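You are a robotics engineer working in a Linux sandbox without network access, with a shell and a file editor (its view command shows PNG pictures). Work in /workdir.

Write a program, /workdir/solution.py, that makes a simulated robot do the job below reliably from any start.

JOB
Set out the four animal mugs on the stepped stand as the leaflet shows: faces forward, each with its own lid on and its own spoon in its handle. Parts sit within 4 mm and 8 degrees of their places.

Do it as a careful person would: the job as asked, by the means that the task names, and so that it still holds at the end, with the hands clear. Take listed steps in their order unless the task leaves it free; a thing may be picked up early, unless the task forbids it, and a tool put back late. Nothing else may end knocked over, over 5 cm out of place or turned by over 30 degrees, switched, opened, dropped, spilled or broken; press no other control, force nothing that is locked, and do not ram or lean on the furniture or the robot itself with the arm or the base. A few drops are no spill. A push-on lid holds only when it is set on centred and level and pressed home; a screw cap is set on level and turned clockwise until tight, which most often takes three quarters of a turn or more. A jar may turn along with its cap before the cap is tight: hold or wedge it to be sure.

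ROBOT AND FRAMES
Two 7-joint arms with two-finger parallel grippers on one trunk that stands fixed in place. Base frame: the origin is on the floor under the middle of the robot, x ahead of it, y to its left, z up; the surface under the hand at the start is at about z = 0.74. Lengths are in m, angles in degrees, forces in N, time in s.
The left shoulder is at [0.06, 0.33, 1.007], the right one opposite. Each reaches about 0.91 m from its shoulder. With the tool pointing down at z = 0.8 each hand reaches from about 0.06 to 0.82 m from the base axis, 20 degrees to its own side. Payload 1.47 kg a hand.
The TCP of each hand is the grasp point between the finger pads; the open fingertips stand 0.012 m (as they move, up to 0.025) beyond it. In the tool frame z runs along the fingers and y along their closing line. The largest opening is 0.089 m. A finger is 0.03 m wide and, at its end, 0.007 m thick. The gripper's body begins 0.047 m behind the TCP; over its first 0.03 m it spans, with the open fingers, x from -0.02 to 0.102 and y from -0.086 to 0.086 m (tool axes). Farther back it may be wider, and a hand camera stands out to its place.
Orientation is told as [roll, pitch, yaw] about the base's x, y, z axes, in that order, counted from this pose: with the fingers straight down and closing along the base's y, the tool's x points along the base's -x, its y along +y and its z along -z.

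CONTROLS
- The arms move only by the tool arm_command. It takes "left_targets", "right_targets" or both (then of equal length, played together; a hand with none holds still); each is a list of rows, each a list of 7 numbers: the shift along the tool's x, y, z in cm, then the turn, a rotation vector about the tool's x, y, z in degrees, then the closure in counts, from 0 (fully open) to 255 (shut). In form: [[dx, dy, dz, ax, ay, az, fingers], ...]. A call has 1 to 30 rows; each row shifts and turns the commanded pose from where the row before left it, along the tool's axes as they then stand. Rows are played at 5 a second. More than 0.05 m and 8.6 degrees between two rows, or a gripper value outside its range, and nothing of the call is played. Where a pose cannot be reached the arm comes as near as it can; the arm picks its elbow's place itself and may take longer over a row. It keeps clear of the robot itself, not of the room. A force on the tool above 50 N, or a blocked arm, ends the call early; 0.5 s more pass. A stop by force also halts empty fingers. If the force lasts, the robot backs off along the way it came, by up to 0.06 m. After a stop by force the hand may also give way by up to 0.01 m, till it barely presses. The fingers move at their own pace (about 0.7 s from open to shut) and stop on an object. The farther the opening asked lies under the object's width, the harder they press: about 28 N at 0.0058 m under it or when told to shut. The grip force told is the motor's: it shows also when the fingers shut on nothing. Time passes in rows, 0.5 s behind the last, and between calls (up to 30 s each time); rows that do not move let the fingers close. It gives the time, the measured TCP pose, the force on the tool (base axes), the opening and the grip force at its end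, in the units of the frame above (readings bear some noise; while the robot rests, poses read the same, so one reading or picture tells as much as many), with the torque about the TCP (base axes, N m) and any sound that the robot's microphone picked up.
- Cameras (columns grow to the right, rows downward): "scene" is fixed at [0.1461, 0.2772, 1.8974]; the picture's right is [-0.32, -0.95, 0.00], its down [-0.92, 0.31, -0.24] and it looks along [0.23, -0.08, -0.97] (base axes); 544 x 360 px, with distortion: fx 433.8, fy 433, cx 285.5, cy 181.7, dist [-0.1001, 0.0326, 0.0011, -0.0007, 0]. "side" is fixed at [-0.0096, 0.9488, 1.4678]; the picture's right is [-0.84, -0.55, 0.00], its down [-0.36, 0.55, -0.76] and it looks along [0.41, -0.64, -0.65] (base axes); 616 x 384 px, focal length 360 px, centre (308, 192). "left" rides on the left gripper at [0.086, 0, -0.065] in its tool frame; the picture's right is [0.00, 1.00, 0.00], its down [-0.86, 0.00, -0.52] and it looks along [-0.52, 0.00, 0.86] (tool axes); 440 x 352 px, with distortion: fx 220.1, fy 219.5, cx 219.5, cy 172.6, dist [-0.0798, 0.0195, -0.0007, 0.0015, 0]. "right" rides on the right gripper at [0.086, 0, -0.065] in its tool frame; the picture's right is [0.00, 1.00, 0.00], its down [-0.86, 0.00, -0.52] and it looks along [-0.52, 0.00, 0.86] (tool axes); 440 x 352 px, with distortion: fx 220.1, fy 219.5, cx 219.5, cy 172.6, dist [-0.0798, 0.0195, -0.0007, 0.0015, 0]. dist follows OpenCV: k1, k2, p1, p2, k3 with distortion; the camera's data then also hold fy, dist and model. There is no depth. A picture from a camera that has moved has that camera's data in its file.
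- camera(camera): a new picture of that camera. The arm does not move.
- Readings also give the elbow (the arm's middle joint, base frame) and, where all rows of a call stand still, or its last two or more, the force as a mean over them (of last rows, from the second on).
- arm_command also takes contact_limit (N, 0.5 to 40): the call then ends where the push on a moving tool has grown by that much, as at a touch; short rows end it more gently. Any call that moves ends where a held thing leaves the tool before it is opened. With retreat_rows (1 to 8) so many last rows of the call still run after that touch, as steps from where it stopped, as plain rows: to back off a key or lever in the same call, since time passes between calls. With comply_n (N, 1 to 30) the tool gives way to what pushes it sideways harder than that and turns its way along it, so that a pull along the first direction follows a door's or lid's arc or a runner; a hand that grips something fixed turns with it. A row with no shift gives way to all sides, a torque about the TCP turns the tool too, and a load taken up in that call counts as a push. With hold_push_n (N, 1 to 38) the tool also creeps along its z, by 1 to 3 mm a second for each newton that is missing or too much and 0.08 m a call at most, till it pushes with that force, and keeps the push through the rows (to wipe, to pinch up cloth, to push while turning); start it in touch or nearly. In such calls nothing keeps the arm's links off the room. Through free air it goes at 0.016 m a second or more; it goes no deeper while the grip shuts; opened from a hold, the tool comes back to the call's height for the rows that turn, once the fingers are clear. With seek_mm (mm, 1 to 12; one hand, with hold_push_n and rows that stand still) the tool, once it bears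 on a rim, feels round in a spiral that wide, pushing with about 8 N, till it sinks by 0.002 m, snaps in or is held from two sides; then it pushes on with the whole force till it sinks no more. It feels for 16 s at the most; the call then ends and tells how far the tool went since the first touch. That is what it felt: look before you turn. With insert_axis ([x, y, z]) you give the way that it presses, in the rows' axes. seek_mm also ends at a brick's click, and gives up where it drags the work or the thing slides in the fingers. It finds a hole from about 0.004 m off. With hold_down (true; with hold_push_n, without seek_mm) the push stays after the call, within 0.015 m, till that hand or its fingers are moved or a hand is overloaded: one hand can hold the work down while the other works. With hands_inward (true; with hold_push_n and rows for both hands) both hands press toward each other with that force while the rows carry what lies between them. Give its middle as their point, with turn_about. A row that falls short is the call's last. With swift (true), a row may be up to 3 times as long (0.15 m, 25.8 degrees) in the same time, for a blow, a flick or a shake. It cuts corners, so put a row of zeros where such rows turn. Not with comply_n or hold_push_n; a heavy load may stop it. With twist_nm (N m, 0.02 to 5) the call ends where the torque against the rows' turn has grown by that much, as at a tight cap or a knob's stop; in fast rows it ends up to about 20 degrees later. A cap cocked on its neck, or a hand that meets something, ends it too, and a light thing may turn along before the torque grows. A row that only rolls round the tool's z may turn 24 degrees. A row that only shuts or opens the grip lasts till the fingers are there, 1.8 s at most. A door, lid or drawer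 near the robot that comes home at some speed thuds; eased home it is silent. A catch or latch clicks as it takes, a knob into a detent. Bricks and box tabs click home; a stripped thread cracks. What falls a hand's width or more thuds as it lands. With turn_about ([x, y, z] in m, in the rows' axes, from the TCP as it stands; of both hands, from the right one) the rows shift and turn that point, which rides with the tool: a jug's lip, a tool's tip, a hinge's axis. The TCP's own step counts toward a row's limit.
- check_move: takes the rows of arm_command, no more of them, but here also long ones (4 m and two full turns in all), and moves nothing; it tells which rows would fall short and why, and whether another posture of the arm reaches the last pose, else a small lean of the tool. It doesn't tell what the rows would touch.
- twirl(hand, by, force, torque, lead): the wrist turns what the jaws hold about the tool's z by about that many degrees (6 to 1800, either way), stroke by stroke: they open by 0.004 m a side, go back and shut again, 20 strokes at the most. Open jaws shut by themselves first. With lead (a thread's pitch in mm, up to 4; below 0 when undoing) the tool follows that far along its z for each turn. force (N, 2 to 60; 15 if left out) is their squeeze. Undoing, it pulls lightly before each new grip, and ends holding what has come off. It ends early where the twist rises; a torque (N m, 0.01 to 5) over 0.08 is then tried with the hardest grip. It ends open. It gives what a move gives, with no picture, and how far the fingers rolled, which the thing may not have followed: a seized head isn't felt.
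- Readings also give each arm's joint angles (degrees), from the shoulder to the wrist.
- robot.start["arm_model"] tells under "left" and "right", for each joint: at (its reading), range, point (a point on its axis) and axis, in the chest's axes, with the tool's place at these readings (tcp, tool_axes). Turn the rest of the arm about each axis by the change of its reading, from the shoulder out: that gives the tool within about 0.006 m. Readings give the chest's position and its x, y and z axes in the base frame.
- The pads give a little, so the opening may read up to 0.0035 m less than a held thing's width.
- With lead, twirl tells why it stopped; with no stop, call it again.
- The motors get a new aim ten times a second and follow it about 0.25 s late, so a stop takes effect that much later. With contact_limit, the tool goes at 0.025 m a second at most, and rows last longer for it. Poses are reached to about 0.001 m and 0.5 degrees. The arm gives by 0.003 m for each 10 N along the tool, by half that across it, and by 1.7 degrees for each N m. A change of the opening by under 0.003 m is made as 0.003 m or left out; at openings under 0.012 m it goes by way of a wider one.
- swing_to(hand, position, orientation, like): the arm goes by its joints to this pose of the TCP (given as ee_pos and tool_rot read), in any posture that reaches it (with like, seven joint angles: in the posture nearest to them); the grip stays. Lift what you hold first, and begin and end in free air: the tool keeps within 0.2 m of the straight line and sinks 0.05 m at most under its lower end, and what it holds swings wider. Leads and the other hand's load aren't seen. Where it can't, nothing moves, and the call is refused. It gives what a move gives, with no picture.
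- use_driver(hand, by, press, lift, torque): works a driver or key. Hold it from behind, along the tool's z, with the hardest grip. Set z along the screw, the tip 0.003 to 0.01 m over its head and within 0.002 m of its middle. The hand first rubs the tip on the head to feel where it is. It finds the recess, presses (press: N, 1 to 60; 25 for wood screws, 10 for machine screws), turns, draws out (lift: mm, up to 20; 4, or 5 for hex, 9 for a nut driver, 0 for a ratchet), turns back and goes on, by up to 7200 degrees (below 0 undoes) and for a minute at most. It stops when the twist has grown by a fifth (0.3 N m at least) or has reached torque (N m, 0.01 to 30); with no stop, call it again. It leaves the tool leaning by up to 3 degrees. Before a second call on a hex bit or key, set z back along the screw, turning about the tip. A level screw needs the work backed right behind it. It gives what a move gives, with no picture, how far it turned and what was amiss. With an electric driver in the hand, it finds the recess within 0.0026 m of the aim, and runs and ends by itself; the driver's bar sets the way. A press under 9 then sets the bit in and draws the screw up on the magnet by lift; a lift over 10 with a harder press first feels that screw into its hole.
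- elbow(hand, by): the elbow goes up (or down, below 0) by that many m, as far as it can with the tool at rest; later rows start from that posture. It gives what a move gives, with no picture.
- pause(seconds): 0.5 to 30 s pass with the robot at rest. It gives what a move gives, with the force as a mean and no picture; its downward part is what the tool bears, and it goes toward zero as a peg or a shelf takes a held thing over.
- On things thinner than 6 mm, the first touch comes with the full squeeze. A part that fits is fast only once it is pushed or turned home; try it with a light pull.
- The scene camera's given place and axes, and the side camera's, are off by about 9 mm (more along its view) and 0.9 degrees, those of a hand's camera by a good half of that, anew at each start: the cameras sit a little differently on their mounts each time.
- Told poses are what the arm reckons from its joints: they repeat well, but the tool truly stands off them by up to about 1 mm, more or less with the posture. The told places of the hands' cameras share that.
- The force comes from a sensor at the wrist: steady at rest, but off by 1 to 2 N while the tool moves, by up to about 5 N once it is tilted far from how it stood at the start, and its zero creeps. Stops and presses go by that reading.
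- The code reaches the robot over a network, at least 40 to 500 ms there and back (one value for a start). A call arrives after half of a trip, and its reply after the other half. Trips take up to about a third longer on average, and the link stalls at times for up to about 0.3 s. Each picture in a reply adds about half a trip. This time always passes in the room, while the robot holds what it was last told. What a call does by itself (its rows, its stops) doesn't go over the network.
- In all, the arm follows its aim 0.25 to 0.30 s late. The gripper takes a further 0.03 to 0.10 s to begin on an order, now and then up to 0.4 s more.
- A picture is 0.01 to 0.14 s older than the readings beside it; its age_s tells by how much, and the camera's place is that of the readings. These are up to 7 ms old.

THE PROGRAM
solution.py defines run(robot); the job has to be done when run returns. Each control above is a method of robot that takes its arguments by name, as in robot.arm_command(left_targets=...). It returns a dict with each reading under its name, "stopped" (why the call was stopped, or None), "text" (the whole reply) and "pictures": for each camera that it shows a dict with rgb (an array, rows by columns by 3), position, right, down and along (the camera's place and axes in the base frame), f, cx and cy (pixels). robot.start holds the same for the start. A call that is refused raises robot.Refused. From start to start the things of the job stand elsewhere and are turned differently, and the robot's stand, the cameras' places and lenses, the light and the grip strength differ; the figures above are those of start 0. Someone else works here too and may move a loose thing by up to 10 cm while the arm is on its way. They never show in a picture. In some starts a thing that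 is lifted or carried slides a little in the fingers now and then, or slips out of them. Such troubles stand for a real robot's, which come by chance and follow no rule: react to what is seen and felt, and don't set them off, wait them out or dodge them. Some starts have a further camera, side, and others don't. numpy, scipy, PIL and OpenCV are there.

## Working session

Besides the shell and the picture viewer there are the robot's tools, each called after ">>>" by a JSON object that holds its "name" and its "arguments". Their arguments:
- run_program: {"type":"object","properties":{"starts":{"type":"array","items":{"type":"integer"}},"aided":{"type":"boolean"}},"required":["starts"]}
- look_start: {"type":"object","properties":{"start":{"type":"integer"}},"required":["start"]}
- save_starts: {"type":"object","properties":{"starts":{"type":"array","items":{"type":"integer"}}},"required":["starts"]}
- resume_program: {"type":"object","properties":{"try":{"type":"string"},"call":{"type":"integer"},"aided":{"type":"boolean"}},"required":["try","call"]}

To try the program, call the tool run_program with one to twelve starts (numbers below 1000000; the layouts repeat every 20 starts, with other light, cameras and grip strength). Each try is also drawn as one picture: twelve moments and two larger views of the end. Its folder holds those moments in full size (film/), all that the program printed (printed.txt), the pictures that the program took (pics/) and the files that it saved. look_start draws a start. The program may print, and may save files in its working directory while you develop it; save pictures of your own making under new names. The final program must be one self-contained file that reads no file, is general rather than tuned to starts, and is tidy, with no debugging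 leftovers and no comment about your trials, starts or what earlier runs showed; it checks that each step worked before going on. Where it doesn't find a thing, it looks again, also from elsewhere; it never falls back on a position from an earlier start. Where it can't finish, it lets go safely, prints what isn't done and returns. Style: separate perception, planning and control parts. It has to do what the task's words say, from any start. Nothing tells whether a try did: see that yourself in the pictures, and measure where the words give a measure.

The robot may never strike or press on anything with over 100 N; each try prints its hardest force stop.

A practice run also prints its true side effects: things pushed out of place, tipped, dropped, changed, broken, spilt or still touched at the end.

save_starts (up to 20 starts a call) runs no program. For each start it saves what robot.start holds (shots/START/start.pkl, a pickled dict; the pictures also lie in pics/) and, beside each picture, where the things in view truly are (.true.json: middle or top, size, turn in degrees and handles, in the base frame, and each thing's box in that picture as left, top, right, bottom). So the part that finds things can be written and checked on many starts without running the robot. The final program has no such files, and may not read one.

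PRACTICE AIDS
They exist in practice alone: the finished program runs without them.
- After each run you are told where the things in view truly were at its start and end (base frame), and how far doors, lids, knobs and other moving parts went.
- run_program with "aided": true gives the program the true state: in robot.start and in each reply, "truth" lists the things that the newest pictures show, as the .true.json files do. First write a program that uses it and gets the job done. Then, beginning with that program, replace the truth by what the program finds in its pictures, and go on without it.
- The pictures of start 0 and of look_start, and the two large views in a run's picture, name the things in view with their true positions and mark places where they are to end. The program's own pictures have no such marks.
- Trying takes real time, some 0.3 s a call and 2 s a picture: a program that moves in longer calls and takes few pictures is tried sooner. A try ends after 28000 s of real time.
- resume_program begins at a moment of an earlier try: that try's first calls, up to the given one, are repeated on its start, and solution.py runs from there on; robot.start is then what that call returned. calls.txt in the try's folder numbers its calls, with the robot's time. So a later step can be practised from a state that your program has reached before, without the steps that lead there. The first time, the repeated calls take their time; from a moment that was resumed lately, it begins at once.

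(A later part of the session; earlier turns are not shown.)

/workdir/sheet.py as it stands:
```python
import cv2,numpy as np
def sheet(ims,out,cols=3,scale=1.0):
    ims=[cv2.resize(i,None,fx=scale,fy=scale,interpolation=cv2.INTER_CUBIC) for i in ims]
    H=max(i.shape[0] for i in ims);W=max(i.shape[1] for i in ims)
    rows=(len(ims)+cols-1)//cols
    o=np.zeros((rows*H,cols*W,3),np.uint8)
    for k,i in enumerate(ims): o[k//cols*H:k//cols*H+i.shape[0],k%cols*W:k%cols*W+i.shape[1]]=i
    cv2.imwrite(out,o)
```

View /workdir/v/a.png

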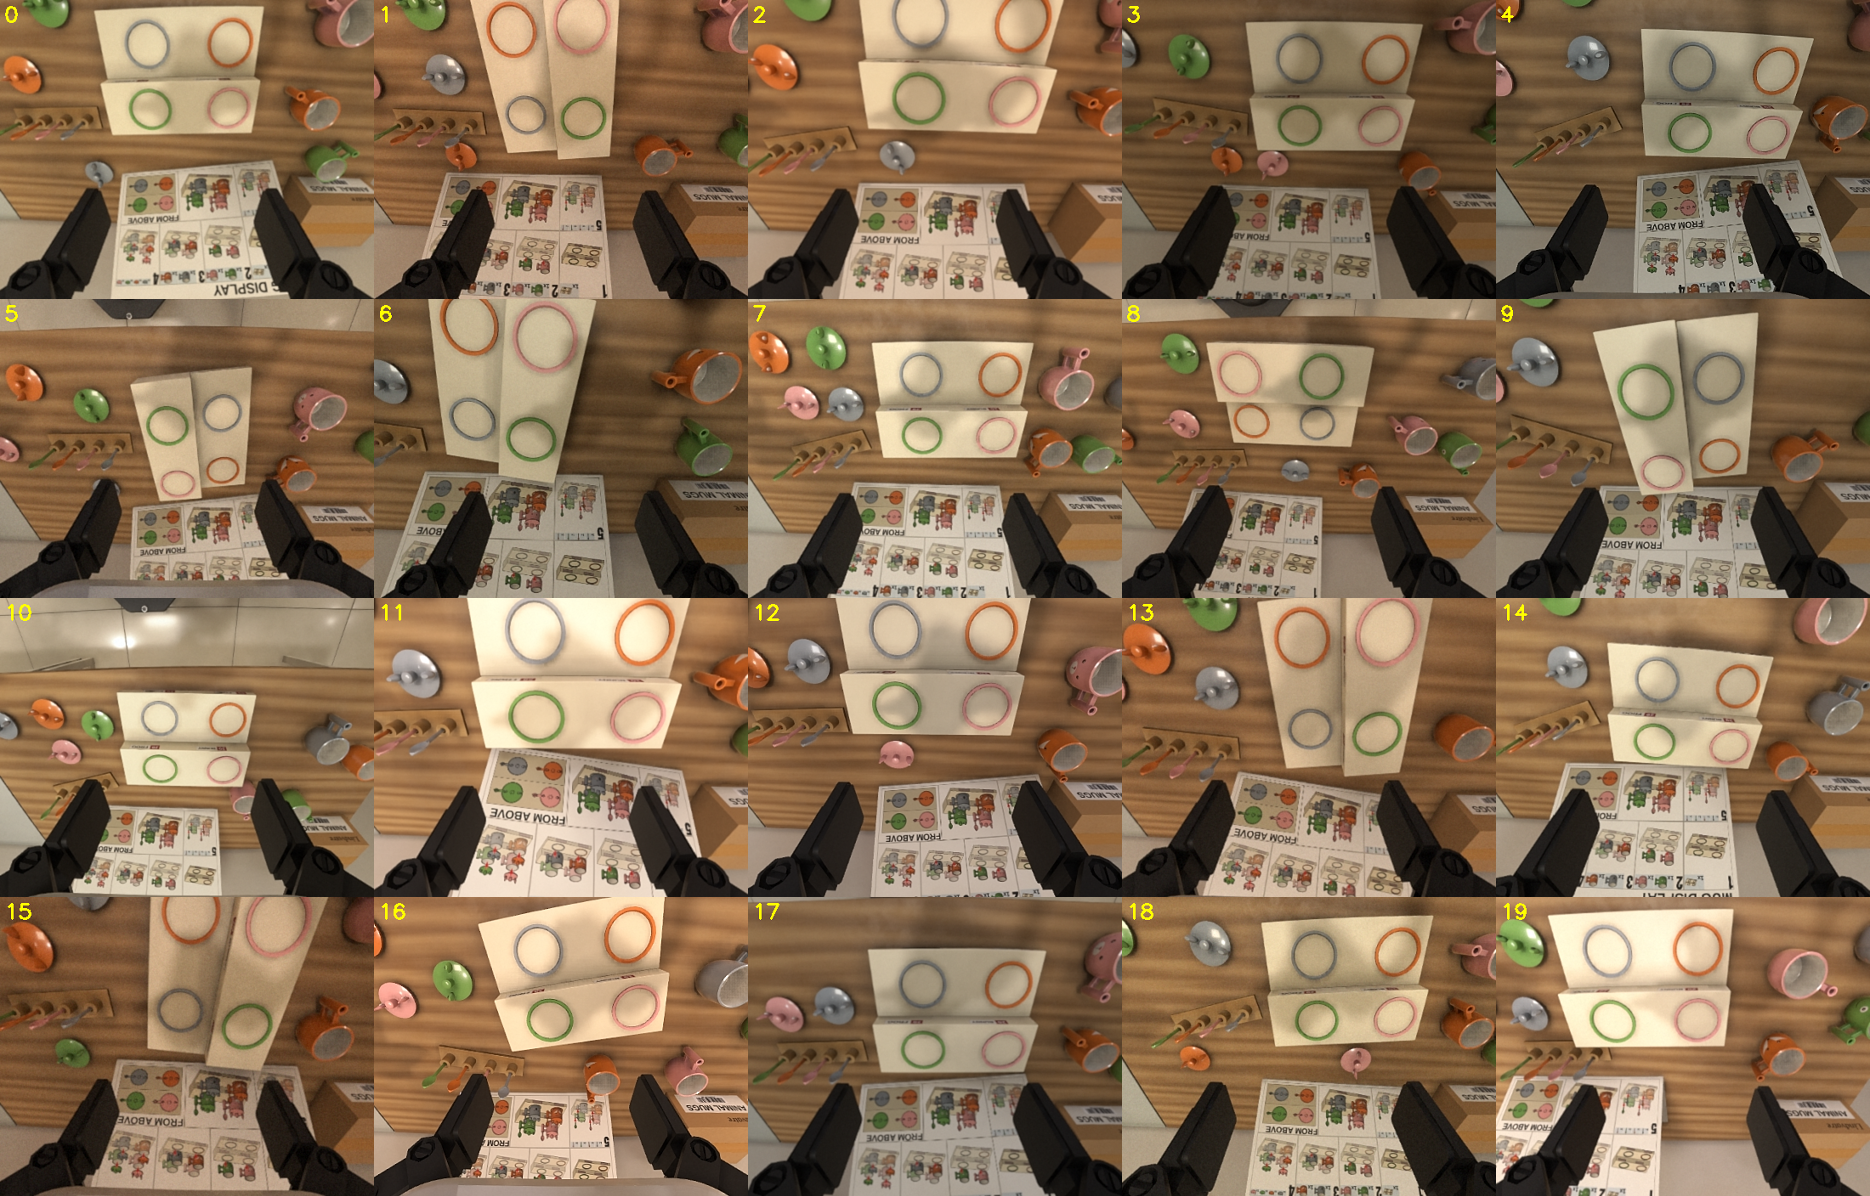

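View /workdir/v/b.png

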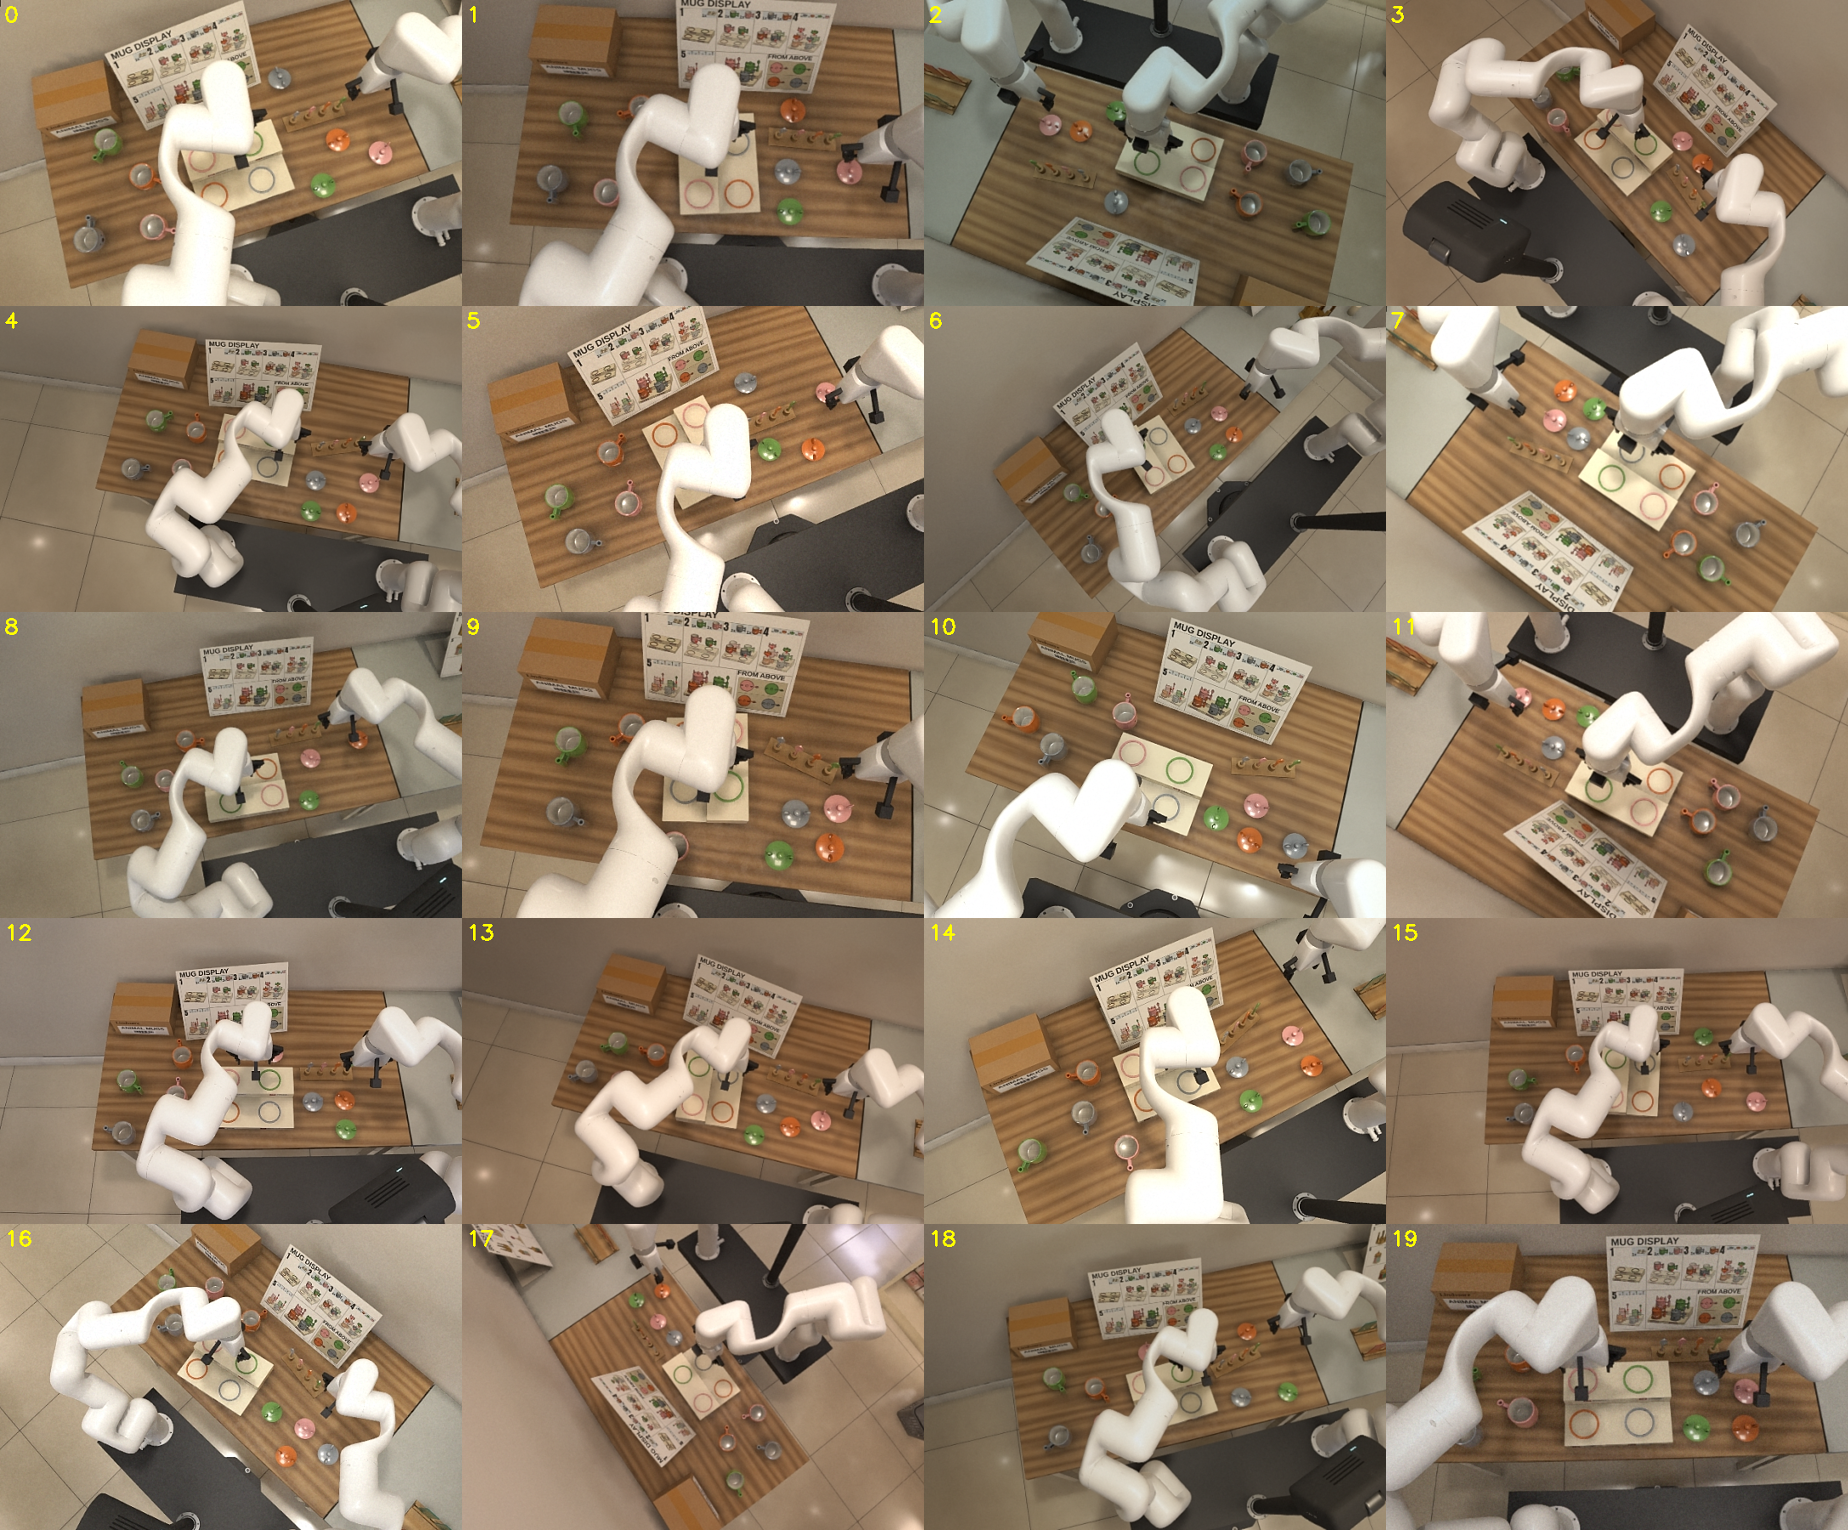

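```bash
cd /workdir && df -h . | tail -1 && ls runs/008_start0 runs/008_start0/pics | head -40 && du -sh runs/* && cat runs/008_start0/printed.txt | cut -c1-230 | tail -45; cat runs/008_start0/pics/*_right.json | head -c 700
```

```text
/dev/vda        252G  1.6G   80G   2% /
runs/008_start0:
calls.txt
film
film.png
log.pkl
pics
printed.txt
solution.py

runs/008_start0/pics:
000_left.json
000_left.png
000_right.json
000_right.png
000_scene.json
000_scene.png
000_side.json
000_side.png
006_left.json
006_left.png
008_left.json
008_left.png
011_left.json
011_left.png
013_left.json
013_left.png
017_left.json
017_left.png
019_left.json
019_left.png
024_left.json
024_left.png
029_right.json
029_right.png
032_right.json
032_right.png
034_right.json
034_right.png
036_right.json
036_right.png
1.1M	runs/002_start8
5.1M	runs/003_start0
17M	runs/004_start0
19M	runs/006_start0
27M	runs/007_start0
23M	runs/008_start0
   TRUTH frog mug [0.452, 0.132, 0.838] -88.0 0 [0.802, 0.874]
   like [-37 -22   0 125   0  77 -17] 0.0
swing l [0.35 0.55 1.05] [   0.    0. -160.] err [-0.1  0.5  0.5] 0.22 t 35.9 None 2.2 [-36 -22  -1 125   0  77 -17] F [0.3, 0.0, 0.3] w 0.0889 0.0
   like [ 56 -22   0 136   0  67 -41] 0.0
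swing r [ 0.262 -0.033  0.987] [  0.   0. -83.] err [-0.7  0.4  0.4] 0.14 t 39.3 None 2.1 [ 54 -22   2 136   1  67 -42] F [0.2, 0.3, 0.0] w 0.0889 0.0
move r [ 0.262 -0.033  0.857] [  0.   0. -83.] err [-0.1 -1.2 -1. ] 0.24 t 40.5 None 0.5 [ 53 -11   3 149   1  42 -42] F [0.4, -0.1, -0.5] w 0.0437 0.1
move r [ 0.262 -0.033  0.787] [  0.   0. -83.] err [0.1 0.6 0.5] 0.14 t 44.0 None 1.6 [ 52   0   3 152   0  28 -41] F [0.4, -0.2, -0.2] w 0.0437 0.1
grip 255 0.0 21.5 [0.2, -0.1, -0.1] [0.2616, -0.0326, 0.7876] 45.4
   TRUTH frog lid [0.269, -0.133, 0.758] -84.0 0 [0.74, 0.777]
move r [ 0.262 -0.033  0.967] [  0.   0. -83.] err [ 0.6 -0.2 -0.6] 0.22 t 47.5 None 1.0 [ 54 -22   1 138   1  63 -42] F [0.3, 0.2, -0.1] w 0.0 21.8
   TRUTH frog lid [0.269, -0.133, 0.758] -84.0 0 [0.74, 0.777]
   like [ 51  30   0  75   0  75 -40] 0.0
swing r [0.451 0.15  0.973] [  0.   0. -89.] err [ 0.4  0.  -0.3] 0.1 t 49.8 None 1.1 [ 51  30   0  75   0  75 -40] F [0.0, 0.0, 0.0] w 0.0 22.3
move r [0.451 0.15  0.928] [  0.   0. -89.] err [-0.  -0.2  0.6] 0.14 t 51.3 None 0.8 [ 50  31   1  81   0  68 -40] F [0.3, 0.1, -0.2] w 0.0 22.1
   TRUTH frog mug [0.452, 0.132, 0.838] -88.0 0 [0.802, 0.874]
   TRUTH frog lid [0.269, -0.133, 0.758] -84.0 0 [0.74, 0.777]
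move r [0.451 0.15  0.905] [  0.   0. -89.] err [-0.  -0.1 -0.9] 0.4 t 54.4 None 1.7 [ 50  32   1  83   0  65 -40] F [0.3, -0.1, -0.2] w 0.0 22.3
   TRUTH frog mug [0.452, 0.132, 0.838] -88.0 0 [0.802, 0.874]
   TRUTH frog lid [0.269, -0.133, 0.758] -84.0 0 [0.74, 0.777]
pause r [0.451 0.15  0.913] [  0.   0. -89.] err [-0.1 -0.1 -8.6] 0.4 t 56.1 None 1798116394.0 [ 50  32   1  83   0  65 -40] F [0.4, 0.0, -0.1] w 0.0 22.1
grip 130 0.0437 0.1 [0.2, 0.0, -0.2] [0.4509, 0.1504, 0.9044] 57.3
move r [0.451 0.15  0.993] [  0.   0. -89.] err [-0.5  0.   0.5] 0.14 t 58.4 None 0.6 [ 50  30   2  72  -1  78 -40] F [0.0, 0.2, 0.1] w 0.0437 0.1
   TRUTH frog mug [0.452, 0.132, 0.838] -88.0 0 [0.802, 0.874]
   TRUTH frog lid [0.269, -0.133, 0.758] -84.0 0 [0.74, 0.777]
   like [ 21  -4   0 115   0  69 -69] 0.0
swing r [ 0.488 -0.168  1.005] [  0.   0. -90.] err [ 0.6  1.3 -0.2] 0.1 t 61.0 None 1.4 [ 28  -3  -7 114   0  69 -69] F [0.1, 0.2, -0.1] w 0.0437 0.1
move r [ 0.488 -0.168  0.915] [  0.   0. -90.] err [-0.6 -1.4  0.1] 0.1 t 62.8 None 1.0 [ 27   1  -7 125   0  54 -70] F [0.4, 0.1, -0.1] w 0.0364 0.1
move r [ 0.488 -0.168  0.855] [  0.   0. -90.] err [ 0.  -0.7 -0.3] 0.0 t 66.1 None 1.9 [ 27   7  -6 129   1  44 -70] F [0.1, 0.0, 0.0] w 0.0364 0.1
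grip 255 0.0063 27.2 [0.0, -0.1, -0.1] [0.488, -0.1686, 0.8548] 67.4
   TRUTH green china spoon [0.488, -0.168, 0.803] -90.0 0 [0.748, 0.859]
move r [ 0.488 -0.168  1.005] [  0.   0. -90.] err [-0.2  0.   0.1] 0.0 t 69.5 None 1.9 [ 26  -4  -6 115   0  69 -69] F [0.3, 0.1, -0.1] w 0.0063 27.4
   TRUTH green china spoon [0.488, -0.167, 0.954] -90.0 0 [0.898, 1.009]
   like [ 47  19   0  86   0  75 -45] 0.0
swing r [0.452 0.086 1.007] [  0.   0. -89.] err [ 0.6 -1.9 -0. ] 0.14 t 71.8 None 2.6 [ 47  19   0  86   0  75 -45] F [0.2, 0.0, -0.2] w 0.0063 27.0
move r [0.452 0.086 0.981] [  0.   0. -89.] err [-1.1  2.5 -0.2] 0.14 t 74.1 None 2.5 [ 47  20   0  89   0  71 -44] F [0.1, -0.2, -0.3] w 0.0063 26.8
   TRUTH green china spoon [0.451, 0.09, 0.929] -89.0 1 [0.874, 0.985]
move r [0.452 0.086 0.907] [  0.   0. -89.] err [-0.7  1.9 69.7] 0.1 t 75.5 stopped in row 3 (right hand): the force on the tool changed by as much as was asked; the commanded pose now lies on the row's line, as far along as the t
   TRUTH green china spoon [0.451, 0.09, 0.925] -89.0 1 [0.87, 0.981]
   TRUTH frog mug [0.452, 0.132, 0.838] -88.0 0 [0.802, 0.874]
   TRUTH frog lid [0.269, -0.133, 0.758] -84.0 0 [0.74, 0.777]
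pause r [0.452 0.086 0.977] [  0.   0. -89.] err [-0.6  1.9 -0.3] 0.1 t 77.1 None 1798116416.4 [ 47  20   0  90   0  71 -44] F [0.3, 0.1, 0.9] w 0.0063 27.0
grip 170 0.0301 0.1 [0.3, 0.0, 0.0] [0.4517, 0.0883, 0.9766] 78.2
   TRUTH green china spoon [0.501, 0.008, 0.759] -145.0 98 [0.746, 0.771]
move r [0.452 0.086 1.007] [  0.   0. -89.] err [-0.1 -0.7 -0.3] 0.1 t 79.0 None 0.7 [ 46  19   0  86   0  75 -44] F [0.4, 0.2, -0.4] w 0.0301 0.1
   TRUTH green china spoon [0.51, 0.015, 0.752] 40.0 90 [0.746, 0.757]
{"position": [0.3459, -0.1654, 1.0986], "right": [-0.0018, 1.0, -0.0008], "down": [0.8567, 0.002, 0.5159], "along": [0.5159, 0.0002, -0.8567], "f": 220.1, "cx": 219.5, "cy": 172.6, "fy": 219.5, "dist": [-0.0798, 0.0195, -0.0007, 0.0015, 0], "model": "radial", "age_s": 0.048}{"position": [0.2511, 0.0522, 0.9205], "right": [0.9923, 0.124, -0.0026], "down": [0.1072, -0.8474, 0.52], "along": [0.0622, -0.5162, -0.8542], "f": 220.1, "cx": 219.5, "cy": 172.6, "fy": 219.5, "dist": [-0.0798, 0.0195, -0.0007, 0.0015, 0], "model": "radial", "age_s": 0.049}{"position": [0.2513, 0.0536, 0.8521], "right": [0.9923, 0.124, -0.0011], "down": [0.1067, -0.8484, 0.5186], "along": [0.0634, -0.5147, -0.855], "f":
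```

```bash
cd /workdir && cat > t1.py <<'E'
import cv2,pickle,numpy as np
from sheet import sheet
S,L=pickle.load(open('runs/008_start0/log.pkl','rb'))
ims=[]
for tag,h,r,last in L:
    if tag.startswith('lid') and tag not in('lid_pre',): continue
    im=r['pictures'][h]['rgb'][:,:,::-1].copy(); cv2.putText(im,tag,(5,25),0,0.7,(0,255,255),2); ims.append(im)
sheet(ims,'v/a.png',4,1.0)
print(L[3][3]['text']); print(L[5][3]['text']); print(L[5][3]['stopped'])
E
python3 t1.py
```

```text
t: 19.4
left_ee_pos: [0.6003, 0.576, 0.9799]
left_tool_rot: [0.2, -0.2, 134.0]
left_wrist_force: [-0.1, -0.1, -1.6]
left_mean force: [-0.21, -0.1, -1.34]
left_ft_torque: [0.01, -0.02, 0.0]
left_grip_width: 0.0728
left_grasp_force: 27.7
left_joint angles: [-24.2, 24.3, -0.4, 82.5, 0.1, 73.4, -70.5]
left_elbow: [0.2139, 0.399, 1.252]
right_ee_pos: [0.3002, -0.4502, 1.0501]
right_tool_rot: [0.2, -0.2, 60.1]
right_wrist_force: [0.5, -0.1, -0.1]
right_mean force: [0.38, -0.03, -0.09]
right_ft_torque: [0.01, 0.07, 0.0]
right_grip_width: 0.0889
right_grasp_force: 0.1
right_joint angles: [-26.9, -41.7, 0.1, 138.5, 0.3, 83.4, 93.1]
right_elbow: [-0.0791, -0.2592, 1.261]
left joints allow a turn about the tool's z of: [110.0, -260.0]
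chest position: [0.0, -0.0001, 1.007]
chest axes: [[1.0, 0.0, 0.0], [0.0, 1.0, 0.0], [0.0, 0.0, 1.0]]
t: 28.4
left_ee_pos: [0.4503, 0.1503, 0.8626]
left_tool_rot: [0.0, 0.3, -88.8]
left_wrist_force: [0.1, 0.2, -1.6]
left_ft_torque: [-0.01, 0.02, 0.0]
left_grip_width: 0.0728
left_grasp_force: 27.9
left_joint angles: [21.6, 1.2, 3.2, 134.2, -0.5, 44.7, 116.4]
left_elbow: [0.113, 0.3061, 1.299]
right_ee_pos: [0.3001, -0.4502, 1.0501]
right_tool_rot: [0.2, -0.2, 60.1]
right_wrist_force: [0.3, 0.1, -0.3]
right_ft_torque: [-0.01, 0.04, 0.0]
right_grip_width: 0.0889
right_grasp_force: 0.0
right_joint angles: [-26.9, -41.7, 0.1, 138.5, 0.3, 83.4, 93.0]
right_elbow: [-0.0791, -0.2592, 1.261]
left joints allow a turn about the tool's z of: [290.0, -50.0]
chest position: [0.0, -0.0001, 1.007]
chest axes: [[1.0, 0.0, 0.0], [0.0, 1.0, 0.0], [0.0, 0.0, 1.0]]
stopped in row 10 (left hand): the force on the tool changed by as much as was asked; the commanded pose now lies on the row's line, as far along as the tool got
stopped in row 10 (left hand): the force on the tool changed by as much as was asked; the commanded pose now lies on the row's line, as far along as the tool got
```

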